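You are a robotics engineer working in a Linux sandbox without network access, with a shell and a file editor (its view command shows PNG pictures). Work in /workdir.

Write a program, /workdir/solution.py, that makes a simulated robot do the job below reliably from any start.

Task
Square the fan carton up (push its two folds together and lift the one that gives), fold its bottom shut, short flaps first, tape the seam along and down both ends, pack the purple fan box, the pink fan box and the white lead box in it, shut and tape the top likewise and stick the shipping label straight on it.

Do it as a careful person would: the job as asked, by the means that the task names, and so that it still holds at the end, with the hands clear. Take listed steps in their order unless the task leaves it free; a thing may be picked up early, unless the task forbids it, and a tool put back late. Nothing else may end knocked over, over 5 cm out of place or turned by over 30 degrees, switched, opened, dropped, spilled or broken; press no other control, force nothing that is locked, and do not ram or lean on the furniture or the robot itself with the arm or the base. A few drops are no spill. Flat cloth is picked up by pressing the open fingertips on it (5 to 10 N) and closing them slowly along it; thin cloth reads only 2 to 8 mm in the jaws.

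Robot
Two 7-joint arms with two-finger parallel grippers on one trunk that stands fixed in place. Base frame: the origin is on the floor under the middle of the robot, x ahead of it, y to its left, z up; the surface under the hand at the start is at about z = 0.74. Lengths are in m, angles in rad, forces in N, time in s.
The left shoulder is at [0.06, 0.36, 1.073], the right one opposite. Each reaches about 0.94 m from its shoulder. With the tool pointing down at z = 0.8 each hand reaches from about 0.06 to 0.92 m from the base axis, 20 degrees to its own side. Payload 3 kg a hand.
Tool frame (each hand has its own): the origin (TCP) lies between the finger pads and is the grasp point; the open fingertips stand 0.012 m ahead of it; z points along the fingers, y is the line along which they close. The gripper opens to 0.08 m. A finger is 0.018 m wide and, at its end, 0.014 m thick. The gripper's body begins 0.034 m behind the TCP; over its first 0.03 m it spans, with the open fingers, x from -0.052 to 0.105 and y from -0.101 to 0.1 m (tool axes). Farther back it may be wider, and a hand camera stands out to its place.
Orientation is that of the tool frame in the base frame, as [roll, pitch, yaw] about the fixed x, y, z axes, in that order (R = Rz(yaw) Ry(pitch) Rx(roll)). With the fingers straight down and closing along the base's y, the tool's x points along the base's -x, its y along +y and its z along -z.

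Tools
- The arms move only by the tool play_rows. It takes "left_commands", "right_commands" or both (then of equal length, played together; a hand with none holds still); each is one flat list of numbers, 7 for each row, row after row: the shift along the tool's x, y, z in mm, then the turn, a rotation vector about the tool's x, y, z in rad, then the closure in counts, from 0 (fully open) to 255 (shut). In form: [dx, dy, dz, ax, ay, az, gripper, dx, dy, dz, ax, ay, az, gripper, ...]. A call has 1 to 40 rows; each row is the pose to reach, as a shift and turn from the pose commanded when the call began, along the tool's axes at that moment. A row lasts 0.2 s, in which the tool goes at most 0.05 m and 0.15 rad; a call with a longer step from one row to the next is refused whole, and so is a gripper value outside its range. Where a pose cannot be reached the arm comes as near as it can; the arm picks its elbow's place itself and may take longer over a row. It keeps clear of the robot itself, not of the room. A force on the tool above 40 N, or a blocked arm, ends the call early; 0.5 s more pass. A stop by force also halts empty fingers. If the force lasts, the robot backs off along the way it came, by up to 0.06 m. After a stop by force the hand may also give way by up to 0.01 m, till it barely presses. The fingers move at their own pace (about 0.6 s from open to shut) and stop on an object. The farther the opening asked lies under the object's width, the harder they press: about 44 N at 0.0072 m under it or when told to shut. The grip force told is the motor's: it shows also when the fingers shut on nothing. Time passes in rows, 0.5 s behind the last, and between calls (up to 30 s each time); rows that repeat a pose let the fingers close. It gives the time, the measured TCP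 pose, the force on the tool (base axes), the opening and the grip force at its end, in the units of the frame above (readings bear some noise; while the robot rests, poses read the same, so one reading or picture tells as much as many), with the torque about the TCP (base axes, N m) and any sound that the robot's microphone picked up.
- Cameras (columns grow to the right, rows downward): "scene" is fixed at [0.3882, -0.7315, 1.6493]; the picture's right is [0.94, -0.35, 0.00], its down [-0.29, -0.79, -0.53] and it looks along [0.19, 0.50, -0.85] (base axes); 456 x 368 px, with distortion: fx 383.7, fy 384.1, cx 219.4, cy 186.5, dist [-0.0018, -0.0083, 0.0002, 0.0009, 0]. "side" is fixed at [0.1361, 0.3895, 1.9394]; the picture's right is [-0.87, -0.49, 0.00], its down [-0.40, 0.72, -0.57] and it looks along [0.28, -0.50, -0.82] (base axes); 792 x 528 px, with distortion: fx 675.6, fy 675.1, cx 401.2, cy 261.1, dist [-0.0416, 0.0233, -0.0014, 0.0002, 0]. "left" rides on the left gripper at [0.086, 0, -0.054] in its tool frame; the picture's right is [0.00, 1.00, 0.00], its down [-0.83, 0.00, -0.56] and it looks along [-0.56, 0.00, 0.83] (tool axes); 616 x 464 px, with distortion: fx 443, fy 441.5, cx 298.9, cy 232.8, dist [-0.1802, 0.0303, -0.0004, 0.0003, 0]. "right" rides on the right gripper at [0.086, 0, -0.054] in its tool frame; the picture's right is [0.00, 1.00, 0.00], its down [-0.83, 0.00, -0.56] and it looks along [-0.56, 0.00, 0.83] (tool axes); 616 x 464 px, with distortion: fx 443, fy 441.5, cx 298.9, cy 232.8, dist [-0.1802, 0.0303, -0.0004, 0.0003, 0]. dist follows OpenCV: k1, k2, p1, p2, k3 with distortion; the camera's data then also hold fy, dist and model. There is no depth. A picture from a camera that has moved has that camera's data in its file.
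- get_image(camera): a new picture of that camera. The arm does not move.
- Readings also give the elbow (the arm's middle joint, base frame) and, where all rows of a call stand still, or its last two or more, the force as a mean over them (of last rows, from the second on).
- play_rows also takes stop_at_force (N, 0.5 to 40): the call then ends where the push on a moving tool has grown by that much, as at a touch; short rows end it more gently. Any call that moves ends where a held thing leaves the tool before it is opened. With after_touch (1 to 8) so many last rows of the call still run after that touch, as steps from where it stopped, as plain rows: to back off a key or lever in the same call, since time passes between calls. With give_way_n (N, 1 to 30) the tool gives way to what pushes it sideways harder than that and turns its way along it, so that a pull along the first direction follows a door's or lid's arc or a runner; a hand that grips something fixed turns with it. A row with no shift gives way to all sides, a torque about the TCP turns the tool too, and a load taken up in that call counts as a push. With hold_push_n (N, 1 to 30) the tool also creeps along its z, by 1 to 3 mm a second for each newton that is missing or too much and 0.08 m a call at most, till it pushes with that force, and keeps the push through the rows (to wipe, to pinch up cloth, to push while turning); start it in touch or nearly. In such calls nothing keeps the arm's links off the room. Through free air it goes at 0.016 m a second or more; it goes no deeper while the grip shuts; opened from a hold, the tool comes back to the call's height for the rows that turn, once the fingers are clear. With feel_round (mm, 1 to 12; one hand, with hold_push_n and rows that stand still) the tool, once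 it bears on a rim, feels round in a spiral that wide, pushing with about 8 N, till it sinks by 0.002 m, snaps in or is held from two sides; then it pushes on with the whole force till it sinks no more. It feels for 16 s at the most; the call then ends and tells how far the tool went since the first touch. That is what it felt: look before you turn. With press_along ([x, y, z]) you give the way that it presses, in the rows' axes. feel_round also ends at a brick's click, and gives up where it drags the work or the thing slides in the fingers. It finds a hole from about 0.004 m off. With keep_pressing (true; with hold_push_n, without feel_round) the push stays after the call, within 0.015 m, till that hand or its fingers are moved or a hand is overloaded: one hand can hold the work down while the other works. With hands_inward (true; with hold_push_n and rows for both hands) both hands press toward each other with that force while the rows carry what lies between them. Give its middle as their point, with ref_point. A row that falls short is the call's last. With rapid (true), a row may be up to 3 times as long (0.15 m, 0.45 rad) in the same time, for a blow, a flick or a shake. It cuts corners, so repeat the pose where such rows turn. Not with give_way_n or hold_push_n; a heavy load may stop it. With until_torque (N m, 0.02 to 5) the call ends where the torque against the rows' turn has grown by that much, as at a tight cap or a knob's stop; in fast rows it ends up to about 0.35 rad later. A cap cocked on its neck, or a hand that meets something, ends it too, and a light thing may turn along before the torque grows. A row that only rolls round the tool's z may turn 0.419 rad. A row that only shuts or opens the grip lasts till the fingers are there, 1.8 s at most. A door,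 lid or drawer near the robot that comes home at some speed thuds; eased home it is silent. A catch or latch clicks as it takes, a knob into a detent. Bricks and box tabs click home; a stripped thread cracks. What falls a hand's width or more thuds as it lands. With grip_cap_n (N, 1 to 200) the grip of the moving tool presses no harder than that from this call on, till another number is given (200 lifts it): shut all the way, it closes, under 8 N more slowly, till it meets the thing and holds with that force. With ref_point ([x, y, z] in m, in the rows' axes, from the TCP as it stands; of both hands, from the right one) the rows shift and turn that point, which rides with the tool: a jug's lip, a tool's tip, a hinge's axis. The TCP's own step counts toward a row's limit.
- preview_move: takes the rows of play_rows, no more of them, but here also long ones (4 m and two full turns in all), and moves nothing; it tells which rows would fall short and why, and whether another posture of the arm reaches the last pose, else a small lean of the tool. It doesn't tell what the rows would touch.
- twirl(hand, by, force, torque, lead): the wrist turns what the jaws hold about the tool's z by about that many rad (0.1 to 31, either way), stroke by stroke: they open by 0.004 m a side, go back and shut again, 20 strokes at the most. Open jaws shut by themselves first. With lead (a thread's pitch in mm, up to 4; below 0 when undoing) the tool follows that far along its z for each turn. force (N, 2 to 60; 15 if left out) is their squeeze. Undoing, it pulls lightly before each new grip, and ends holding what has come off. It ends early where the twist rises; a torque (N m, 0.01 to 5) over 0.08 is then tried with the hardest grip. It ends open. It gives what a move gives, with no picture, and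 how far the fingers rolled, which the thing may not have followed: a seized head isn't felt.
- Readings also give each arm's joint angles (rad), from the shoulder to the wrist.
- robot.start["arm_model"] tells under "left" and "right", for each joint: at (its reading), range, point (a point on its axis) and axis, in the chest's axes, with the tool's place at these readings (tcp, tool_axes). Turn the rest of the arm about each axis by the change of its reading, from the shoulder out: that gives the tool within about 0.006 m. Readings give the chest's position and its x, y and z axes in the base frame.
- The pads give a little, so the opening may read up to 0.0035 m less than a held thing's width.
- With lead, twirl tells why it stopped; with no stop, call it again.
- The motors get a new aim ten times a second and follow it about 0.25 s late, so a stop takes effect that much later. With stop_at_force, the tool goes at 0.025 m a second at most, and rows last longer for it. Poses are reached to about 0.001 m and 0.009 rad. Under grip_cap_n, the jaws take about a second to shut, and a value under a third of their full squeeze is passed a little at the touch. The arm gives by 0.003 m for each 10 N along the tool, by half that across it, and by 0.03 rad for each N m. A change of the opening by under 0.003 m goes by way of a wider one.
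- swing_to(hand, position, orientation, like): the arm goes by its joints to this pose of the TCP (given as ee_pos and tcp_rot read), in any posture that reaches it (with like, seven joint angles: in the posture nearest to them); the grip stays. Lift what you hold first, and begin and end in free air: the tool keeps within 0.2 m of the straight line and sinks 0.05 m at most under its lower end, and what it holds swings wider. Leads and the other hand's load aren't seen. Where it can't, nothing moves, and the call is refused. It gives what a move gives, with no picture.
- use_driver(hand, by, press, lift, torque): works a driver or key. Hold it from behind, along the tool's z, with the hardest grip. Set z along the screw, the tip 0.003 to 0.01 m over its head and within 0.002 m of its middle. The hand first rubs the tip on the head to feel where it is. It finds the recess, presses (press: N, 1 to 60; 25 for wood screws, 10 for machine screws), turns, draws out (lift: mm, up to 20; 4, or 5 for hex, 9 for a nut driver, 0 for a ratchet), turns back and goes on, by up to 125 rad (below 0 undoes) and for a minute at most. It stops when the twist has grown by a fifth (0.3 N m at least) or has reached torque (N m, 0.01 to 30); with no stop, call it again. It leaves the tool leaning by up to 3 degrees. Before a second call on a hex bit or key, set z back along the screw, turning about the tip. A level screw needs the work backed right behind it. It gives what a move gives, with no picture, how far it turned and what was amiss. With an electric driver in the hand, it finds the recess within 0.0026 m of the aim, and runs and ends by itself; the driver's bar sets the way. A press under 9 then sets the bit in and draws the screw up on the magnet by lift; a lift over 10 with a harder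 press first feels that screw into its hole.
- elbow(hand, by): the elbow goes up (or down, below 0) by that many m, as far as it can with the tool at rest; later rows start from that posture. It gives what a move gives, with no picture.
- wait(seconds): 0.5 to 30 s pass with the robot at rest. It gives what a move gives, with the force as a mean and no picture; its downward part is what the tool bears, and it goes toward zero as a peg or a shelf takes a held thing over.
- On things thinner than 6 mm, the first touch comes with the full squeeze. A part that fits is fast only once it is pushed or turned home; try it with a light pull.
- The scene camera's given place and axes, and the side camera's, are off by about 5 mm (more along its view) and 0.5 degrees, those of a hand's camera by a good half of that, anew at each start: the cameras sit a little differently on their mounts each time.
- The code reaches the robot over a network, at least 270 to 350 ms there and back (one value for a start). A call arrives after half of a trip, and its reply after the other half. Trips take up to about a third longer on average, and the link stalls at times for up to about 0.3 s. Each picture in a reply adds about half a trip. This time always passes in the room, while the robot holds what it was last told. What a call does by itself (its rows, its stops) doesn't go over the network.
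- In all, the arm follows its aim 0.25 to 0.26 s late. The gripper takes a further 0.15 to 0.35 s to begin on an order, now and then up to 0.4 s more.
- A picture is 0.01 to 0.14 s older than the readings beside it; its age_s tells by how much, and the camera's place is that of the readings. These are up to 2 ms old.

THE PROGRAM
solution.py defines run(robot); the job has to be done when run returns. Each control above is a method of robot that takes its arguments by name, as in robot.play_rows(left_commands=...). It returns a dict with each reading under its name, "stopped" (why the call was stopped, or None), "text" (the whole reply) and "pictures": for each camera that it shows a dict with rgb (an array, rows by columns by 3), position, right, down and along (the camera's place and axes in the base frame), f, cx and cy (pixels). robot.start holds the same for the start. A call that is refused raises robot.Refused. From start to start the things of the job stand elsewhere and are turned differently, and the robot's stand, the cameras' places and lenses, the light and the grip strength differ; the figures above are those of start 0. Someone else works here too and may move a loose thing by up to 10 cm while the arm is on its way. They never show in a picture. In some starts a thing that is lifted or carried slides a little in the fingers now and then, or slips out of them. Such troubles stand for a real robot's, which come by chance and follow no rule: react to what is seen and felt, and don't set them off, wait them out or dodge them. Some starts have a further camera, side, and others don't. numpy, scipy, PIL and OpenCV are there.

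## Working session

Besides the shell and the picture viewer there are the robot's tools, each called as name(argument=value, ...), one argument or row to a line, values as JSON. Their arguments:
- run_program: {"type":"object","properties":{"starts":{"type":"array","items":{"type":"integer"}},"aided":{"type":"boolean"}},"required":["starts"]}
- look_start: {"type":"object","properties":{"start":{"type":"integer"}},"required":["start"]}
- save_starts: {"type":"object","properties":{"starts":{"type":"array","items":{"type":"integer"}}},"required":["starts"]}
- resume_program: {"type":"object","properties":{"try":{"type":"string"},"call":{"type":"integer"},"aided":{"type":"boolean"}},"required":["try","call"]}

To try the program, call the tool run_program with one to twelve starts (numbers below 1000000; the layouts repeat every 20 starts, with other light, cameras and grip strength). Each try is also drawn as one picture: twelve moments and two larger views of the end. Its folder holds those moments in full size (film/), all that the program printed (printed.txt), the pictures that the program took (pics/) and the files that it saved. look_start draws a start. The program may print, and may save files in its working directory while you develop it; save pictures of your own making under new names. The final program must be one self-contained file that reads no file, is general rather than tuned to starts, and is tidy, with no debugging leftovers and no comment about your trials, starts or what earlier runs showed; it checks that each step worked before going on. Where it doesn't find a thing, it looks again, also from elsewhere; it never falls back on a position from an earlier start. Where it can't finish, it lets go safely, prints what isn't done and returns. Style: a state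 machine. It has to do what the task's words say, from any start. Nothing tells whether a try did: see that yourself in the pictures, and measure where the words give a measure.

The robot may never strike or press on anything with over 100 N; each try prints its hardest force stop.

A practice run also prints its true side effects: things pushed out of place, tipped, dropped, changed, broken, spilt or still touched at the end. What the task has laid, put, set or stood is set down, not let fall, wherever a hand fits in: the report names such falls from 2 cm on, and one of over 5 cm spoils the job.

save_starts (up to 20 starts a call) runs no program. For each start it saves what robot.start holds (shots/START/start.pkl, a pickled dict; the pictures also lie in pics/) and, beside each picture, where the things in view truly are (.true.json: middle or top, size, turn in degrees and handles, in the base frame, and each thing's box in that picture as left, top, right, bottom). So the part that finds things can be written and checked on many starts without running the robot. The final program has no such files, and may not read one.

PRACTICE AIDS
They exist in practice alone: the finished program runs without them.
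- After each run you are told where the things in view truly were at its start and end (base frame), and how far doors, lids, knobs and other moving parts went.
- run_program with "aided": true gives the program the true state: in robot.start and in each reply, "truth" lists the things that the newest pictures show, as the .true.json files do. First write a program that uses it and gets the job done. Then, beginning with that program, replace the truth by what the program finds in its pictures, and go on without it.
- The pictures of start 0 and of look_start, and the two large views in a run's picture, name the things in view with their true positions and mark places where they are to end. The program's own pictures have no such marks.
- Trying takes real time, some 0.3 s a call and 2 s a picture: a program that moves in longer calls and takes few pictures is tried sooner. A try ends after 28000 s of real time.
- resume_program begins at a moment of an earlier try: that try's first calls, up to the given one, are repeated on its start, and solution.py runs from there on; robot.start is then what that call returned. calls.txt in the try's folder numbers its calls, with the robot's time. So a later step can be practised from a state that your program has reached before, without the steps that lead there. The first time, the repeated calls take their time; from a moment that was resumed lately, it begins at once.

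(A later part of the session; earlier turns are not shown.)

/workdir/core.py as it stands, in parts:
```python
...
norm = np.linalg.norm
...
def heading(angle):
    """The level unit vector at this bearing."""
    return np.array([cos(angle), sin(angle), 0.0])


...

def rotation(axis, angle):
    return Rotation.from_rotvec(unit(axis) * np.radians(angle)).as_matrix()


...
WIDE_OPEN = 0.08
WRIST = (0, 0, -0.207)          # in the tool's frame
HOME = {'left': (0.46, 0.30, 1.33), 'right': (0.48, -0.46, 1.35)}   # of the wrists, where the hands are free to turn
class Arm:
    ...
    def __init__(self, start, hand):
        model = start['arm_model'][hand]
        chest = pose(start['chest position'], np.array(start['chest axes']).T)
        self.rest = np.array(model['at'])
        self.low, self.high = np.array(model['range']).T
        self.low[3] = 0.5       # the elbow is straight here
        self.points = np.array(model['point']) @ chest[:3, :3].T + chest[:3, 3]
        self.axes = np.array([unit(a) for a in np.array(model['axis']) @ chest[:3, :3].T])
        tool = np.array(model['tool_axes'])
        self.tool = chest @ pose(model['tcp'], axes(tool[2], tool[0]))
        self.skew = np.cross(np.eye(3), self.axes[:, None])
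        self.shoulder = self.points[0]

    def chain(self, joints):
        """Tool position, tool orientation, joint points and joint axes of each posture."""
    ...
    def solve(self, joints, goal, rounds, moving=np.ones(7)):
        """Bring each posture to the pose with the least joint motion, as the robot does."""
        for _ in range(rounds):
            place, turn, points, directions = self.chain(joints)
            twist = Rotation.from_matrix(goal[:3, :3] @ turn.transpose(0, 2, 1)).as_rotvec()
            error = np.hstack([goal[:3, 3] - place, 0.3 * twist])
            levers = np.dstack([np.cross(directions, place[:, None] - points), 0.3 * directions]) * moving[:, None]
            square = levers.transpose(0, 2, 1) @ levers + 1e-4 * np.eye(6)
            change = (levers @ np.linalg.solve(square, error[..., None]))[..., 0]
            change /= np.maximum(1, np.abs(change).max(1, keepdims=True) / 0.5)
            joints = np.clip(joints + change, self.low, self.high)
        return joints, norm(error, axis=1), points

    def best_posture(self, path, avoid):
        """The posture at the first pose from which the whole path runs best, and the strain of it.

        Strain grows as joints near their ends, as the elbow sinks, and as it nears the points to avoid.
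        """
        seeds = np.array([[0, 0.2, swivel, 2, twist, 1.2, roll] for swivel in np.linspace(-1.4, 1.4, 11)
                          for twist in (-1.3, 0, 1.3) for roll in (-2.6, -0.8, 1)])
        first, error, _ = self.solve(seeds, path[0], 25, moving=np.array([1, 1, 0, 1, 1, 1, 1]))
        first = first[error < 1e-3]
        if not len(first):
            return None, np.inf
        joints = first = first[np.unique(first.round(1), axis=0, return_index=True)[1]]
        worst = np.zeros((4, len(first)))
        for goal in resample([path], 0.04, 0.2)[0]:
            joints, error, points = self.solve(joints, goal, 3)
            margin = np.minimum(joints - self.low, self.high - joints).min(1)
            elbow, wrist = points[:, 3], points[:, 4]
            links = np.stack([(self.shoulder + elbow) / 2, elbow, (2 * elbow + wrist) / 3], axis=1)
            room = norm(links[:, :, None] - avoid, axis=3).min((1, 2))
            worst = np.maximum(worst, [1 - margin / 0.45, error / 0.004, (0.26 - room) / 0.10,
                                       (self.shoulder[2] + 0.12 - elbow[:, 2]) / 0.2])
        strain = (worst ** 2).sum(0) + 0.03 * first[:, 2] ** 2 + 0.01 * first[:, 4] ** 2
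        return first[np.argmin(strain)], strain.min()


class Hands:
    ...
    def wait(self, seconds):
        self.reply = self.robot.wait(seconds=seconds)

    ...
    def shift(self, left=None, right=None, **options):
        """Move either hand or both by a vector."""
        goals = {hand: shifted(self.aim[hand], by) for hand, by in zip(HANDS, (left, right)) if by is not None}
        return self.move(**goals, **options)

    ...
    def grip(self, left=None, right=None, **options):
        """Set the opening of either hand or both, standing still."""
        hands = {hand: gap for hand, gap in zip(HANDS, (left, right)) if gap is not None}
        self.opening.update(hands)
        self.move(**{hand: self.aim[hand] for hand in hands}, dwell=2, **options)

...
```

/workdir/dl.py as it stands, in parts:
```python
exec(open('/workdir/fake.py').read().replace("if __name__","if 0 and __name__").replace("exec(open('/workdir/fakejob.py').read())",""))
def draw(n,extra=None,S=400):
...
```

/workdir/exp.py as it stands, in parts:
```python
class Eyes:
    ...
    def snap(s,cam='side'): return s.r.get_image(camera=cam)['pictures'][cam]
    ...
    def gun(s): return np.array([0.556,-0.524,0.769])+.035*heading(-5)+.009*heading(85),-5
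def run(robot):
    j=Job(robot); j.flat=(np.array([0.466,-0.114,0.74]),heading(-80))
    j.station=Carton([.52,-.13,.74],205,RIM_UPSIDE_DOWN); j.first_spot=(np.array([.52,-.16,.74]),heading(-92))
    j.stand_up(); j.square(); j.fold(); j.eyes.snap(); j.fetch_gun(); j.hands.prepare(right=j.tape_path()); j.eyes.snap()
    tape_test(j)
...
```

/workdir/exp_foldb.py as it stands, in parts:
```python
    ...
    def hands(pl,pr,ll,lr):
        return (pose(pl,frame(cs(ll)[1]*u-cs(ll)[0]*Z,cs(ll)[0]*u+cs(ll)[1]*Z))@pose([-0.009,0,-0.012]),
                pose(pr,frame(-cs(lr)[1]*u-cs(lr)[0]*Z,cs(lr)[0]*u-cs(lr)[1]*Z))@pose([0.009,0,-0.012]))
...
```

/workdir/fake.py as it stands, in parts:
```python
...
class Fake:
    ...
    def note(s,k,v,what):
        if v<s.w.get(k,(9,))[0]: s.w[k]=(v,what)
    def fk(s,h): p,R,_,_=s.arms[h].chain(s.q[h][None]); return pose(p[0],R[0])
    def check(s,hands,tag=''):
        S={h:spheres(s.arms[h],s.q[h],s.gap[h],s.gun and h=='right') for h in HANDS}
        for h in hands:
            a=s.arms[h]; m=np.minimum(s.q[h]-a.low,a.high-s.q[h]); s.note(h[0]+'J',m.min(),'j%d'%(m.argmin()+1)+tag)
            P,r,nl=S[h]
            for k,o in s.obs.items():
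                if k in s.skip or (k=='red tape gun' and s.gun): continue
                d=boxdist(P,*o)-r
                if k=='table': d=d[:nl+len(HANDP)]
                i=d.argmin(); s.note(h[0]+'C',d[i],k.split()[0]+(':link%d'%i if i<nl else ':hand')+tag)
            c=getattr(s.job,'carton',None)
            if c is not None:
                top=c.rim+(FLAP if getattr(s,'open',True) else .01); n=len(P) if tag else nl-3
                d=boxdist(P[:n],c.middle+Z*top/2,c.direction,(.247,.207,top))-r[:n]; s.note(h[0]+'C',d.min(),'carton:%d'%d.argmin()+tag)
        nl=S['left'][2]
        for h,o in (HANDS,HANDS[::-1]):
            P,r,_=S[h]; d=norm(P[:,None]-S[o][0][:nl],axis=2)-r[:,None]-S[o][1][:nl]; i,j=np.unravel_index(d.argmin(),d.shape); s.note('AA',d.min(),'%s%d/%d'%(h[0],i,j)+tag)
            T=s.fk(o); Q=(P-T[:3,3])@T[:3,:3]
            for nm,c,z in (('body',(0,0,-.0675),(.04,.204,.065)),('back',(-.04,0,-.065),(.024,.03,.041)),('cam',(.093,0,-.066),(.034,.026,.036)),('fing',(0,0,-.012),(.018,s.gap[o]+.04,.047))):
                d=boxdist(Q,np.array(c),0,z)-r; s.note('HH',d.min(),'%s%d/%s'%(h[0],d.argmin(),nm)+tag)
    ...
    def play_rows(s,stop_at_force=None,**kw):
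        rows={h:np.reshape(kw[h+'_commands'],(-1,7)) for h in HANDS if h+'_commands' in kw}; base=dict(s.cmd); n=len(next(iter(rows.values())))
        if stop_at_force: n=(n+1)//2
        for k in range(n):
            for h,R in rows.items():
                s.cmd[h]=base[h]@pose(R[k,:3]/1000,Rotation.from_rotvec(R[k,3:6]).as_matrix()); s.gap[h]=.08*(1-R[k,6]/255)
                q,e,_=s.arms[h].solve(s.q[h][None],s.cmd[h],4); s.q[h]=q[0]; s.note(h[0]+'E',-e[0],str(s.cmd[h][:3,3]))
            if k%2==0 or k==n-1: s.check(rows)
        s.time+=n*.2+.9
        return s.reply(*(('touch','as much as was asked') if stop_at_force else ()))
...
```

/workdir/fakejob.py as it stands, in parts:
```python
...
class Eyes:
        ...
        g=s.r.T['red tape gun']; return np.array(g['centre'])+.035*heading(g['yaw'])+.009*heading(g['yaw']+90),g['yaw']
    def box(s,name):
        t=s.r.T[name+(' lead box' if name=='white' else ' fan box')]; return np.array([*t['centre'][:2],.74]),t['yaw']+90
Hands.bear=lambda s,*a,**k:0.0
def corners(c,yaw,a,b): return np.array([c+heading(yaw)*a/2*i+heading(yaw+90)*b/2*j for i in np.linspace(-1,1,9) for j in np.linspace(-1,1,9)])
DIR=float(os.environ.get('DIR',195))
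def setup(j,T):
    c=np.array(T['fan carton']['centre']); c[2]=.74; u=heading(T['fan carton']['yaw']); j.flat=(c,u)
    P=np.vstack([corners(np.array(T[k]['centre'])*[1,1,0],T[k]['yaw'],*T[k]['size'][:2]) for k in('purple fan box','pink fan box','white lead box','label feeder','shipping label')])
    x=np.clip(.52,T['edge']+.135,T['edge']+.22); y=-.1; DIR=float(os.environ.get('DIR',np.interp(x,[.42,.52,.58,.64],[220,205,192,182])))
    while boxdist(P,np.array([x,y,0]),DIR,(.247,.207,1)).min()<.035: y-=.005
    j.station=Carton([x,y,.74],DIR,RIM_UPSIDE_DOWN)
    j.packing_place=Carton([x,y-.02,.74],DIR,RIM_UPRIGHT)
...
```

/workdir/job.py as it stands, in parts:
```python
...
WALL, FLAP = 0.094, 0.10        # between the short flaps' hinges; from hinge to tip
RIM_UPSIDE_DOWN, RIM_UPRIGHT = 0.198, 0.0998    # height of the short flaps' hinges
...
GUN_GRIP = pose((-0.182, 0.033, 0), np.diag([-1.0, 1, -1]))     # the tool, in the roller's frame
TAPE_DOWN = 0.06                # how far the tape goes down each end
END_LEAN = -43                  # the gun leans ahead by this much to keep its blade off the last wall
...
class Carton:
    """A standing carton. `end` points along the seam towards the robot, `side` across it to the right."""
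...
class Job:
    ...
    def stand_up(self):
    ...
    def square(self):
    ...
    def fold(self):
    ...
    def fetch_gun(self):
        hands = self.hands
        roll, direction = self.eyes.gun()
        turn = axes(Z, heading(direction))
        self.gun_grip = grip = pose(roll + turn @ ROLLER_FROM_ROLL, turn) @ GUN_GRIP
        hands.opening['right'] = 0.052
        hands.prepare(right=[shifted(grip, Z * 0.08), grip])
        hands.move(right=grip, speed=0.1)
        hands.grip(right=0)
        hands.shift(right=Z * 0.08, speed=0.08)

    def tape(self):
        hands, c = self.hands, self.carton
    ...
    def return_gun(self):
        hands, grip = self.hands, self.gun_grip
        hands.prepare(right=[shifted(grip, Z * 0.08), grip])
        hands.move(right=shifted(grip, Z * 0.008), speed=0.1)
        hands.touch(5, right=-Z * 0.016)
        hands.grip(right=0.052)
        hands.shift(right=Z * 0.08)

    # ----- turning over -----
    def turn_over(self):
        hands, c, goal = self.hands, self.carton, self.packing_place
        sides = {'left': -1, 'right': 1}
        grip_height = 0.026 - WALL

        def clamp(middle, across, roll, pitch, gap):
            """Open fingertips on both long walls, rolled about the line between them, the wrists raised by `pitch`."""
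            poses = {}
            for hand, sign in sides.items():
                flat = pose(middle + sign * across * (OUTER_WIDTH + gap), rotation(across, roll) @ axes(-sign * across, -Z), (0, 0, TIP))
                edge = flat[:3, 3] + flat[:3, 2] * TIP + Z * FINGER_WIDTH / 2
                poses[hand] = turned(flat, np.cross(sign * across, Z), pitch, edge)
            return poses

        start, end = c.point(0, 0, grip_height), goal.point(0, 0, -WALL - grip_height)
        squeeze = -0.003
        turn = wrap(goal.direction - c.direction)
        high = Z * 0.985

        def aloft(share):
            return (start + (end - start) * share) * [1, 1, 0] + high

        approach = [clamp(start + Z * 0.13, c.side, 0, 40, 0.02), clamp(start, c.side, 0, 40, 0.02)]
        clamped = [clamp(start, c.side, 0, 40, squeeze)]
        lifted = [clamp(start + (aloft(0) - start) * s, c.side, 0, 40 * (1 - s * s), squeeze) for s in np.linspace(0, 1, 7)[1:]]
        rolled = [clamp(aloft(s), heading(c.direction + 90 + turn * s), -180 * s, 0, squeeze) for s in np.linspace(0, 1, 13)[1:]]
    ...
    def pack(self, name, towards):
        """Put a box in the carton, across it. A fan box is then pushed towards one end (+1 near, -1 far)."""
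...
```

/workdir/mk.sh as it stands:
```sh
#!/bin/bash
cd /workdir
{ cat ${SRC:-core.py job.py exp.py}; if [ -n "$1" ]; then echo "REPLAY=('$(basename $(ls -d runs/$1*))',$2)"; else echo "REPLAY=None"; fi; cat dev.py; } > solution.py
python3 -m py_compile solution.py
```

```bash
cd /workdir && python3 - <<'E'
s=open('/workdir/core.py').read()
s=s.replace("return joints, norm(error, axis=1), points\n","return joints, norm(error, axis=1), points, directions\n")
s=s.replace("first, error, _ = self.solve","first, error, _, _ = self.solve")
s=s.replace("joints, error, points = self.solve(joints, goal, 3)","joints, error, points, directions = self.solve(joints, goal, 3)")
s=s.replace("worst = np.zeros((4, len(first)))","worst = np.zeros((5, len(first)))")
s=s.replace("""            worst = np.maximum(worst, [1 - margin / 0.45, error / 0.004, (0.26 - room) / 0.10,
""","""            tip = (goal @ [*self.overhang, 1])[:3]
            own_room = np.minimum(off_segment(tip, self.shoulder, points[:, 2]),
                                  off_segment(tip, *(self.shoulder + end * directions[:, 1] for end in (-0.085, 0.085))))
            worst = np.maximum(worst, [1 - margin / 0.45, error / 0.004, (0.26 - room) / 0.10, (0.14 - own_room) / 0.03,
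""")
s=s.replace("""        self.shoulder = self.points[0]
""","""        self.shoulder = self.points[0]
        self.overhang = CAMERA  # the point of the hand or its load that stands out most, in the tool's frame
""")
s=s.replace("WRIST = (0, 0, -0.207)          # in the tool's frame","WRIST, CAMERA = (0, 0, -0.207), (0.10, 0, -0.07)   # in the tool's frame")
s=s.replace("def rotation(axis","""def off_segment(point, start, end):
    \"\"\"Distance of a point from each of many line segments.\"\"\"
    run = end - start
    share = np.clip(((point - start) * run).sum(-1) / (run * run).sum(-1), 0, 1)
    return norm(start + share[..., None] * run - point, axis=-1)


def rotation(axis""")
open('/workdir/core.py','w').write(s)
s=open('/workdir/job.py').read()
s=s.replace("grip_height = 0.026 - WALL","grip_height = 0.018 - WALL").replace("high = Z * 0.985","high = Z * 0.965")
s=s.replace("""        hands.shift(right=Z * 0.08, speed=0.08)
""","""        hands.shift(right=Z * 0.08, speed=0.08)
        hands.arms['right'].overhang = HANDLE_END
""")
s=s.replace("""        hands.grip(right=0.052)
""","""        hands.grip(right=0.052)
        hands.arms['right'].overhang = CAMERA
""")
s=s.replace("TAPE_DOWN =","HANDLE_END = (0.115, 0, 0)      # in the tool's frame\nTAPE_DOWN =")
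open('/workdir/job.py','w').write(s)
s=open('/workdir/fake.py').read()
s=s.replace("q,e,_=s.arms","q,e,_,_=s.arms")
s=s.replace("""        nl=S['left'][2]
""","""        if s.gun:
            a=s.arms['right']; _,_,P,A=a.chain(s.q['right'][None]); tip=(s.fk('right')@[.115,0,0,1])[:3]
            s.note('rC',min(off_segment(tip,a.shoulder,P[0,2]),off_segment(tip,a.shoulder-.085*A[0,1],a.shoulder+.085*A[0,1]))-.085,'handle'+tag)
        nl=S['left'][2]
""")
open('/workdir/fake.py','w').write(s)
s=open('/workdir/exp.py').read()
s=s[:s.index("def run(robot)")]+'''    def box(s,name):
        s.snap(); s.hands.wait(.5); t=s.r.truth[name+(' lead box' if name=='white' else ' fan box')]; return np.array([*t['centre'][:2],.74]),t['yaw']+90
def run(robot):
    j=Job(robot); j.flat=(np.array([0.466,-0.114,0.74]),heading(-80))
    j.station=Carton([.53,-.13,.74],205,RIM_UPSIDE_DOWN); j.first_spot=(np.array([.52,-.16,.74]),heading(-92))
    j.packing_place=Carton([.53,-.15,.74],205,RIM_UPRIGHT); snap=j.eyes.snap
    j.stand_up(); j.square(); j.fold(); snap(); j.fetch_gun(); j.tape(); snap('scene'); j.return_gun(); snap()
    j.turn_over(); snap()
    for name,t in(('purple',-1),('pink',1),('white',0)): j.pack(name,t); snap('left')
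    snap()
'''
open('/workdir/exp.py','w').write(s)
E
V=1 OMP_NUM_THREADS=1 python3 -W ignore fake.py 6 | tail -9; ./mk.sh
```

```text
      swing right [-0.23 -0.4   0.    2.3  -0.    1.24 -0.23]
      swing left [ 0.28 -0.43  0.    2.4   0.97  0.78 -1.44]
      swing right [-0.28 -0.37  0.    2.16  0.66  1.92 -2.24]
      swing left [ 0.15 -0.48  0.    2.42  0.    1.2   0.03]
      swing left [ 0.15 -0.48  0.    2.42  0.    1.2  -0.08]
      swing left [ 0.15 -0.48  0.    2.42  0.    1.2   0.34]
 6 st [ 0.52 -0.1 ] d0.65
     stand_up: rC -0.000 red:hand
     white: lC 0.004 carton:9
```

run_program(
  starts=[6],
  aided=true,
)

```text
start 6: the program ran to its end; ended at 310 s after 131 calls; force stops 0; side effects: pk lilac is still touched; pk carton front top is still touched; picture: runs/033_start6/film.png
truly, at the start (base frame, m): fan carton middle [0.466, -0.114, 0.742], turned -80.0 degrees; purple fan box middle [0.504, 0.168, 0.778], turned -97.0 degrees; fan carton inside top [0.422, -0.122, 0.843], turned -80.0 degrees; pink fan box middle [0.569, 0.271, 0.778], turned 77.0 degrees; white lead box middle [0.448, 0.082, 0.76], turned -79.0 degrees; shipping label middle [0.679, 0.138, 0.815], turned -103.0 degrees; fan carton back top flap middle [0.601, -0.292, 0.753], turned to 0.0 degrees (shut 90.0, open 0.0); label feeder middle [0.704, 0.132, 0.777], turned -103.0 degrees; leaflet middle [0.853, -0.303, 0.873], turned -93.0 degrees; fan carton back wall middle [0.502, -0.31, 0.753], turned to 178.0 degrees (shut 90.0, open 0.0); fan carton front top flap middle [0.566, -0.096, 0.742], turned to 0.0 degrees (shut 90.0, open 0.0); fan carton left top flap middle [0.558, -0.077, 0.749], turned to 0.0 degrees (shut 90.0, open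 0.0); new impeller middle [0.523, 0.465, 0.752], turned -90.0 degrees; fan carton left wall middle [0.462, -0.094, 0.749], turned to 2.0 degrees (shut 90.0, open 0.0); red scrap tray middle [0.648, 0.425, 0.755], turned -90.0 degrees; fan carton back bottom flap middle [0.402, -0.328, 0.753], turned to 0.0 degrees (shut 90.0, open 0.0)
truly, at the end (base frame, m): fan carton middle [0.554, -0.211, 0.946], turned 25.0 degrees; purple fan box middle [0.549, -0.174, 1.009], turned 16.0 degrees; pink fan box middle [0.569, 0.271, 0.778], turned 77.0 degrees; white lead box middle [0.448, 0.082, 0.76], turned -79.0 degrees; shipping label middle [0.679, 0.138, 0.815], turned -103.0 degrees; fan carton front top flap middle [0.592, -0.292, 0.994], turned to -2.0 degrees (shut 90.0, open 0.0); fan carton right top flap middle [0.721, -0.281, 0.9], turned to -0.0 degrees (shut 90.0, open 0.0); fan carton left top flap middle [0.499, -0.383, 0.9], turned to 0.0 degrees (shut 90.0, open 0.0); fan carton front bottom flap middle [0.531, -0.159, 0.873], turned to 49.6 degrees (shut 90.0, open 0.0); fan carton right wall middle [0.685, -0.202, 0.855], turned to 89.9 degrees (shut 90.0, open 0.0); fan carton back top flap middle [0.631, -0.377, 0.811], turned to 0.2 degrees (shut 90.0, open 0.0); fan carton left wall middle [0.463, -0.304, 0.855], turned to 89.9 degrees (shut 90.0, open 0.0); fan carton right bottom flap middle [0.621, -0.184, 0.833], turned to 87.7 degrees (shut 90.0, open 0.0); fan carton left bottom flap middle [0.491, -0.243, 0.833], turned to 87.7 degrees (shut 90.0, open 0.0); fan carton back bottom flap middle [0.555, -0.211, 0.76], turned to 48.9 degrees (shut 90.0, open 0.0); leaflet middle [0.853, -0.303, 0.873], turned -93.0 degrees
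truly, parts that move: fan carton back top flap turns from 90 (shut) to 0 (open) degrees: 0 at the start, -0.8 to 11.5 on the way, 0.2 at the end; fan carton back wall turns from 90 (shut) to 0 (open) degrees: 178 at the start, 45 to 178 on the way, 90.1 at the end; fan carton front top flap turns from 90 (shut) to 0 (open) degrees: 0 at the start, -10.5 to 1.8 on the way, -2 at the end; fan carton left top flap turns from 90 (shut) to 0 (open) degrees: 0 at the start, 0 to 0 on the way, 0 at the end; fan carton left wall turns from 90 (shut) to 0 (open) degrees: 2 at the start, 2 to 135 on the way, 89.9 at the end; fan carton back bottom flap turns from 90 (shut) to 0 (open) degrees: 0 at the start, -4 to 90.2 on the way, 48.9 at the end; fan carton left bottom flap turns from 90 (shut) to 0 (open) degrees: 0 at the start, 0 to 95.7 on the way, 87.7 at the end; fan carton front bottom flap turns from 90 (shut) to 0 (open) degrees: 0 at the start, -0.1 to 90.2 on the way, 49.6 at the end
#130 ABORT a move was cut short: out of reach
```

```bash
cd /workdir; python3 trace.py 033 36 300 | cut -c1-170
```

```text
36 move(left=near_flap[0])| L F-1,-0,0 g0 | lw=87 c493,-37,891/-155/90 
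37 move(left=near_flap, speed=0.05)| L F2,2,12 g0 | lw=88 c495,-36,892/-155/90 
38 grip(right=WIDE_OPEN)| L F1,0,8 g0 R F1,0,-0 g80 | lw=88 c494,-36,892/-155/90 
39 move(right=far_flap, speed=0.07)| R F2,1,7 g80 | lbf=96 lw=89 c496,-37,891/-156/90 
40 move(left=round_the_corner + left_| L F0,-0,0 g0 R F3,1,6 g80 | bbf=-4 lbf=95 lw=88 c495,-36,891/-156/90 
41 move(left=left_flap, speed=0.06)| L F-8,2,26 g0 R F2,-4,4 g80 | btf=10 fbf=74 ftf=-7 lbf=94 lw=88 c502,-55,891/-155/90 
42 move(right=over_the_top, speed=0.1| L F-8,-1,22 g0 R F0,0,0 g80 | btf=12 fbf=76 ftf=-8 lbf=90 lw=88 c503,-57,890/-155/90 
43 move(right=right_flap, speed=0.07)| L F-6,-1,13 g0 R F-1,-1,8 g80 | bbf=86 btf=3 fbf=82 ftf=-10 lbf=90 lw=88 c504,-57,890/-154/90 
44 shift(right=-Z * 0.002, speed=0.02| L F-6,-1,10 g0 R F-0,-2,9 g80 | bbf=87 btf=3 fbf=83 ftf=-10 lbf=90 lw=88 c504,-57,890/-154/90 
45 shift(left=Z * 0.05 + aslant * 0.0| L F-1,0,-0 g0 R F-2,1,9 g80 | bbf=88 fbf=84 ftf=-9 lbf=90 lw=88 c503,-55,890/-154/90 
46 move(left=[shifted(straddle, Z * 0| L F-0,-1,-0 g80 R F-2,2,9 g80 | bbf=88 fbf=84 ftf=-9 lbf=90 lw=88 c503,-55,891/-154/90 
47 move(left=shifted(straddle, -Z * 0| L F0,0,6 g79 R F0,1,3 g80 | bbf=90 fbf=88 ftf=-9 lbf=90 lw=88 c503,-55,891/-154/90 
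48 shift(right=Z * 0.05, dwell=2)| L F-0,1,7 g79 R F-1,-1,-1 g80 | bbf=89 fbf=88 ftf=-8 lbf=90 lw=88 c502,-54,891/-154/90 
49 bear('left', -Z, 13, 0.012)| L F-1,1,8 g79 | bbf=90 fbf=89 ftf=-8 lbf=90 lw=88 c502,-54,891/-154/90 
50 bear('left', -Z, 13, 0.012)| L F-2,3,12 g79 | bbf=90 fbf=90 ftf=-8 lbf=90 lw=88 c502,-54,891/-154/90 
52 prepare(right=[shifted(grip, Z * 0| L F-0,2,12 g79 R F1,1,-1 g52 | bbf=90 fbf=90 ftf=-8 lbf=90 lw=88 rbf=90 c502,-54,891/-154/90 
53 swing prepare(right=[shifted(grip, Z * 0| L F-1,2,13 g79 R F1,-0,0 g52 
54 prepare(right=[shifted(grip, Z * 0| L F-3,1,14 g79 R F-1,1,1 g52 
55 move(right=grip, speed=0.1)| L F-2,1,13 g79 R F0,0,-0 g52 
56 grip(right=0)| L F-1,1,12 g79 R F2,-0,0 g22 
57 shift(right=Z * 0.08, speed=0.08)| L F-1,1,12 g79 R F-1,-0,-4 g22 
58 prepare(right=path)| L F-1,0,12 g79 R F1,-1,-5 g22 
59 swing prepare(right=path)| L F-1,1,12 g79 R F0,0,-4 g22 
60 prepare(right=path)| L F-2,1,12 g79 R F0,0,-3 g22 
61 move(right=path[1], speed=0.08, dw| L F-1,2,14 g79 R F-1,-1,-3 g22 
62 move(right=gun_pose(along, heights| L F-1,2,13 g79 R F-0,0,-4 g22 
63 move(right=shifted(gun_pose(*stage| L F-1,2,13 g79 R F1,-0,-4 g22 
64 depth += bear('right', inward, for| L F-0,1,12 g79 R F0,0,-4 g22 
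65 depth += bear('right', inward, for| L F-1,2,13 g79 R F4,1,-4 g22 
66 depth += bear('right', inward, for| L F-1,2,13 g79 R F4,3,-4 g22 
67 move(right=shifted(gun_pose(*stage| L F-1,2,13 g79 R F4,1,-4 g22 
68 depth += bear('right', inward, for| L F-2,2,13 g79 R F5,2,-4 g22 
69 move(right=shifted(gun_pose(*stage| L F-2,0,12 g79 R F4,1,-4 g22 
70 move(right=[gun_pose(ahead - out +| L F-1,1,13 g79 R F-1,-1,-4 g22 
71 move(right=shifted(gun_pose(*stage| L F-2,2,12 g79 R F-0,0,-5 g22 
72 depth += bear('right', inward, for| L F-2,0,12 g79 R F1,-0,-2 g22 
73 depth += bear('right', inward, for| L F-0,0,11 g79 R F1,-0,6 g22 
74 move(right=shifted(gun_pose(*stage| L F-1,1,12 g79 R F-0,0,4 g22 
75 depth += bear('right', inward, for| L F-1,0,12 g79 R F1,-0,6 g22 
76 move(right=shifted(gun_pose(*stage| L F0,1,12 g79 R F0,0,7 g22 
77 move(left=[shifted(aim['left'], Z | L F1,-1,0 g80 R F0,2,8 g22 | bbf=90 fbf=90 ftf=-7 lbf=90 lw=88 rbf=90 c502,-53,891/-154/90 
78 bear('left', -Z, 14, 0.012)| L F-2,-1,11 g80 R F0,2,8 g22 | bbf=90 fbf=90 ftf=-8 lbf=90 lw=88 rbf=90 c502,-53,891/-154/90 
79 bear('left', -Z, 14, 0.012)| L F-2,-2,15 g80 R F2,0,7 g22 | bbf=90 fbf=90 ftf=-8 lbf=90 lw=88 rbf=90 c502,-54,891/-154/90 
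80 move(right=shifted(gun_pose(*stage| L F-1,-2,14 g80 R F1,3,7 g22 | bbf=87 fbf=90 ftf=-8 lbf=90 lw=88 rbf=90 c502,-54,891/-154/90 
81 move(right=shifted(gun_pose(*stage| L F-3,-0,14 g80 R F2,1,4 g22 | bbf=54 fbf=90 ftf=-8 lbf=90 lw=88 rbf=90 c502,-54,891/-154/90 
82 depth += bear('right', inward, for| L F-1,-1,15 g80 R F-0,-0,7 g22 
83 move(right=[gun_pose(ahead + OUTER| L F-3,0,18 g80 R F-0,0,-4 g22 | bbf=53 fbf=75 ftf=-9 lbf=90 lw=88 rbf=89 c503,-55,891/-154/90 
84 move(right=gun_pose(along, heights| L F-3,-2,17 g80 R F0,0,-5 g22 
85 move(right=shifted(gun_pose(*stage| L F-2,-1,17 g80 R F-0,-0,-4 g22 
86 depth += bear('right', inward, for| L F-2,-1,17 g80 R F0,-0,-4 g22 
87 depth += bear('right', inward, for| L F-3,-0,18 g80 R F-0,-0,-4 g22 
88 depth += bear('right', inward, for| L F-2,-0,17 g80 R F-4,-3,-3 g22 
89 depth += bear('right', inward, for| L F-3,-0,17 g80 R F-4,-3,-3 g22 | bbf=53 fbf=75 ftf=-9 lbf=90 lw=88 rbf=89 c503,-54,891/-154/90 
90 move(right=shifted(gun_pose(*stage| L F-1,-1,16 g80 R F-4,-2,-3 g22 | bbf=53 fbf=75 ftf=-9 lbf=90 lw=88 rbf=89 c503,-55,891/-154/90 
91 depth += bear('right', inward, for| L F-2,-0,17 g80 R F-6,-2,-2 g22 
92 move(right=shifted(gun_pose(*stage| L F-2,0,17 g80 R F-5,-2,-3 g22 
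93 depth += bear('right', inward, for| L F-2,-2,16 g80 R F-6,-4,-2 g22 | bbf=53 fbf=76 ftf=-9 lbf=90 lw=88 rbf=89 c503,-54,891/-154/90 
94 for l in (-35,-28,-20): move(right| L F-1,-1,18 g80 R F0,-0,-6 g22 | bbf=53 fbf=75 ftf=-9 lbf=90 lw=88 rbf=89 c503,-54,891/-154/90 
95 for l in (-35,-28,-20): move(right| L F-2,0,16 g80 R F-1,-0,-3 g22 | bbf=53 fbf=81 ftf=-8 lbf=90 lw=88 rbf=89 c503,-54,891/-154/90 
96 for l in (-35,-28,-20): move(right| L F-1,0,15 g80 R F-4,-2,-1 g22 | bbf=53 fbf=88 ftf=-8 lbf=90 lw=88 rbf=90 c503,-54,891/-154/90 
97 move(right=path[-2:], speed=0.1)| L F-4,1,17 g80 R F1,1,-5 g22 | bbf=53 fbf=76 ftf=-9 lbf=90 lw=88 rbf=89 c503,-54,891/-154/90 
98 shift(left=Z * 0.04)| L F0,0,-0 g80 R F1,-0,-4 g22 | bbf=53 fbf=53 lbf=89 lw=88 rbf=89 c503,-54,891/-154/90 
100 prepare(right=[shifted(grip, Z * 0| R F0,1,-5 g22 
101 swing prepare(right=[shifted(grip, Z * 0| R F-0,-0,-4 g22 
102 prepare(right=[shifted(grip, Z * 0| R F1,0,-3 g22 
103 move(right=shifted(grip, Z * 0.008| R F0,-0,-4 g22 
104 touch(5, right=-Z * 0.016)| R F-1,0,-4 g22 TOUCH
105 grip(right=0.052)| R F0,0,-0 g52 
106 shift(right=Z * 0.08)| R F-0,-0,-1 g52 
108 prepare(**both(approach, clamped, | L F0,0,-1 g80 R F1,-0,-0 g80 
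109 swing prepare(**both(approach, clamped, | L F0,-1,-0 g80 
110 swing prepare(**both(approach, clamped, | R F0,0,-0 g80 
111 prepare(**both(approach, clamped, | L F-0,-0,-0 g80 R F1,-1,-1 g80 
112 move(**both(approach), speed=0.12)| L F-0,1,0 g80 R F-1,1,0 g80 | bbf=53 fbf=53 lbf=89 lw=88 rbf=89 c502,-51,891/-154/90 
113 move(**both(clamped), speed=0.025,| L F-2,7,2 g80 R F4,-7,-2 g80 | bbf=52 fbf=52 lbf=88 lw=90 rbf=88 c499,-35,891/-157/90 
114 move(**both(lifted), speed=0.07, s| L F-4,6,-1 g80 R F4,-7,-1 g80 | bbf=52 fbf=52 lbf=88 lw=90 rbf=88 c499,-35,993/-157/90 
115 move(**both(rolled), speed=0.07, s| L F-2,8,-1 g80 R F3,-7,-2 g80 | bbf=50 fbf=50 lbf=88 lw=90 rbf=88 c483,-59,938/25/90 
116 move(**both(lowered), speed=0.07, | L F-3,10,1 g80 R F4,-8,2 g80 | bbf=83 fbf=83 lbf=89 lw=90 rbf=89 c483,-60,803/25/89 
117 touch(3, left=-Z * 0.016, right=-Z| L F-0,3,2 g80 R F2,-2,1 g80 | bbf=85 fbf=85 lbf=90 lw=90 rbf=90 c484,-61,802/25/90 TOUCH
118 move(**both(released), speed=0.08)| L F0,-0,-1 g80 R F1,1,-0 g80 | bbf=85 fbf=52 lbf=88 lw=90 rbf=88 c515,-127,899/25/124 
121 wait s.snap(); s.wait(0.5); T=s.r.truth| 
123 wait s.snap(); s.wait(.5); t=s.r.truth[| 
124 prepare(left=[lifted, pick, lifted| L F1,1,-0 g66 | bbf=56 fbf=52 lbf=88 lw=90 rbf=88 c515,-127,899/25/124 
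125 swing prepare(left=[lifted, pick, lifted| L F0,0,-0 g66 
126 prepare(left=[lifted, pick, lifted| L F-1,2,0 g66 
127 move(left=shifted(pick, Z * 0.03))| L F0,1,1 g66 
128 move(left=pick, speed=0.05)| L F-0,1,-0 g66 
129 grip(left=0)| L F0,0,0 g53 
130 move(left=[lifted, over], speed=0.| L F0,6,4 g53 R F-1,-6,2 g80 | bbf=56 fbf=50 lbf=88 lw=90 rbf=88 c554,-211,946/25/153 !!left hand out of reach, approached as far a
```

```bash
cd /workdir && ls && wc -l *.py
```

```text
__pycache__
core.py
dev.py
dl.py
drawlay.py
exp.py
exp_diamond.py
exp_foldb.py
exp_gun.py
exp_old.py
exp_sq.py
exp_stand.py
fake.py
fakejob.py
ikfit.py
job.py
kin.py
layouts.py
lib0.py
logs.py
mk.sh
mont.py
pics
roller.py
runs
shots
solution.py
start0
t.py
trace.py
v
   310 core.py
    47 dev.py
    17 dl.py
    16 drawlay.py
    19 exp.py
    29 exp_diamond.py
    90 exp_foldb.py
    26 exp_gun.py
    94 exp_old.py
    39 exp_sq.py
    39 exp_stand.py
    91 fake.py
    38 fakejob.py
    20 ikfit.py
   397 job.py
    45 kin.py
     6 layouts.py
   121 lib0.py
     9 logs.py
    17 mont.py
    10 roller.py
   774 solution.py
     9 t.py
    32 trace.py
  2295 total
```

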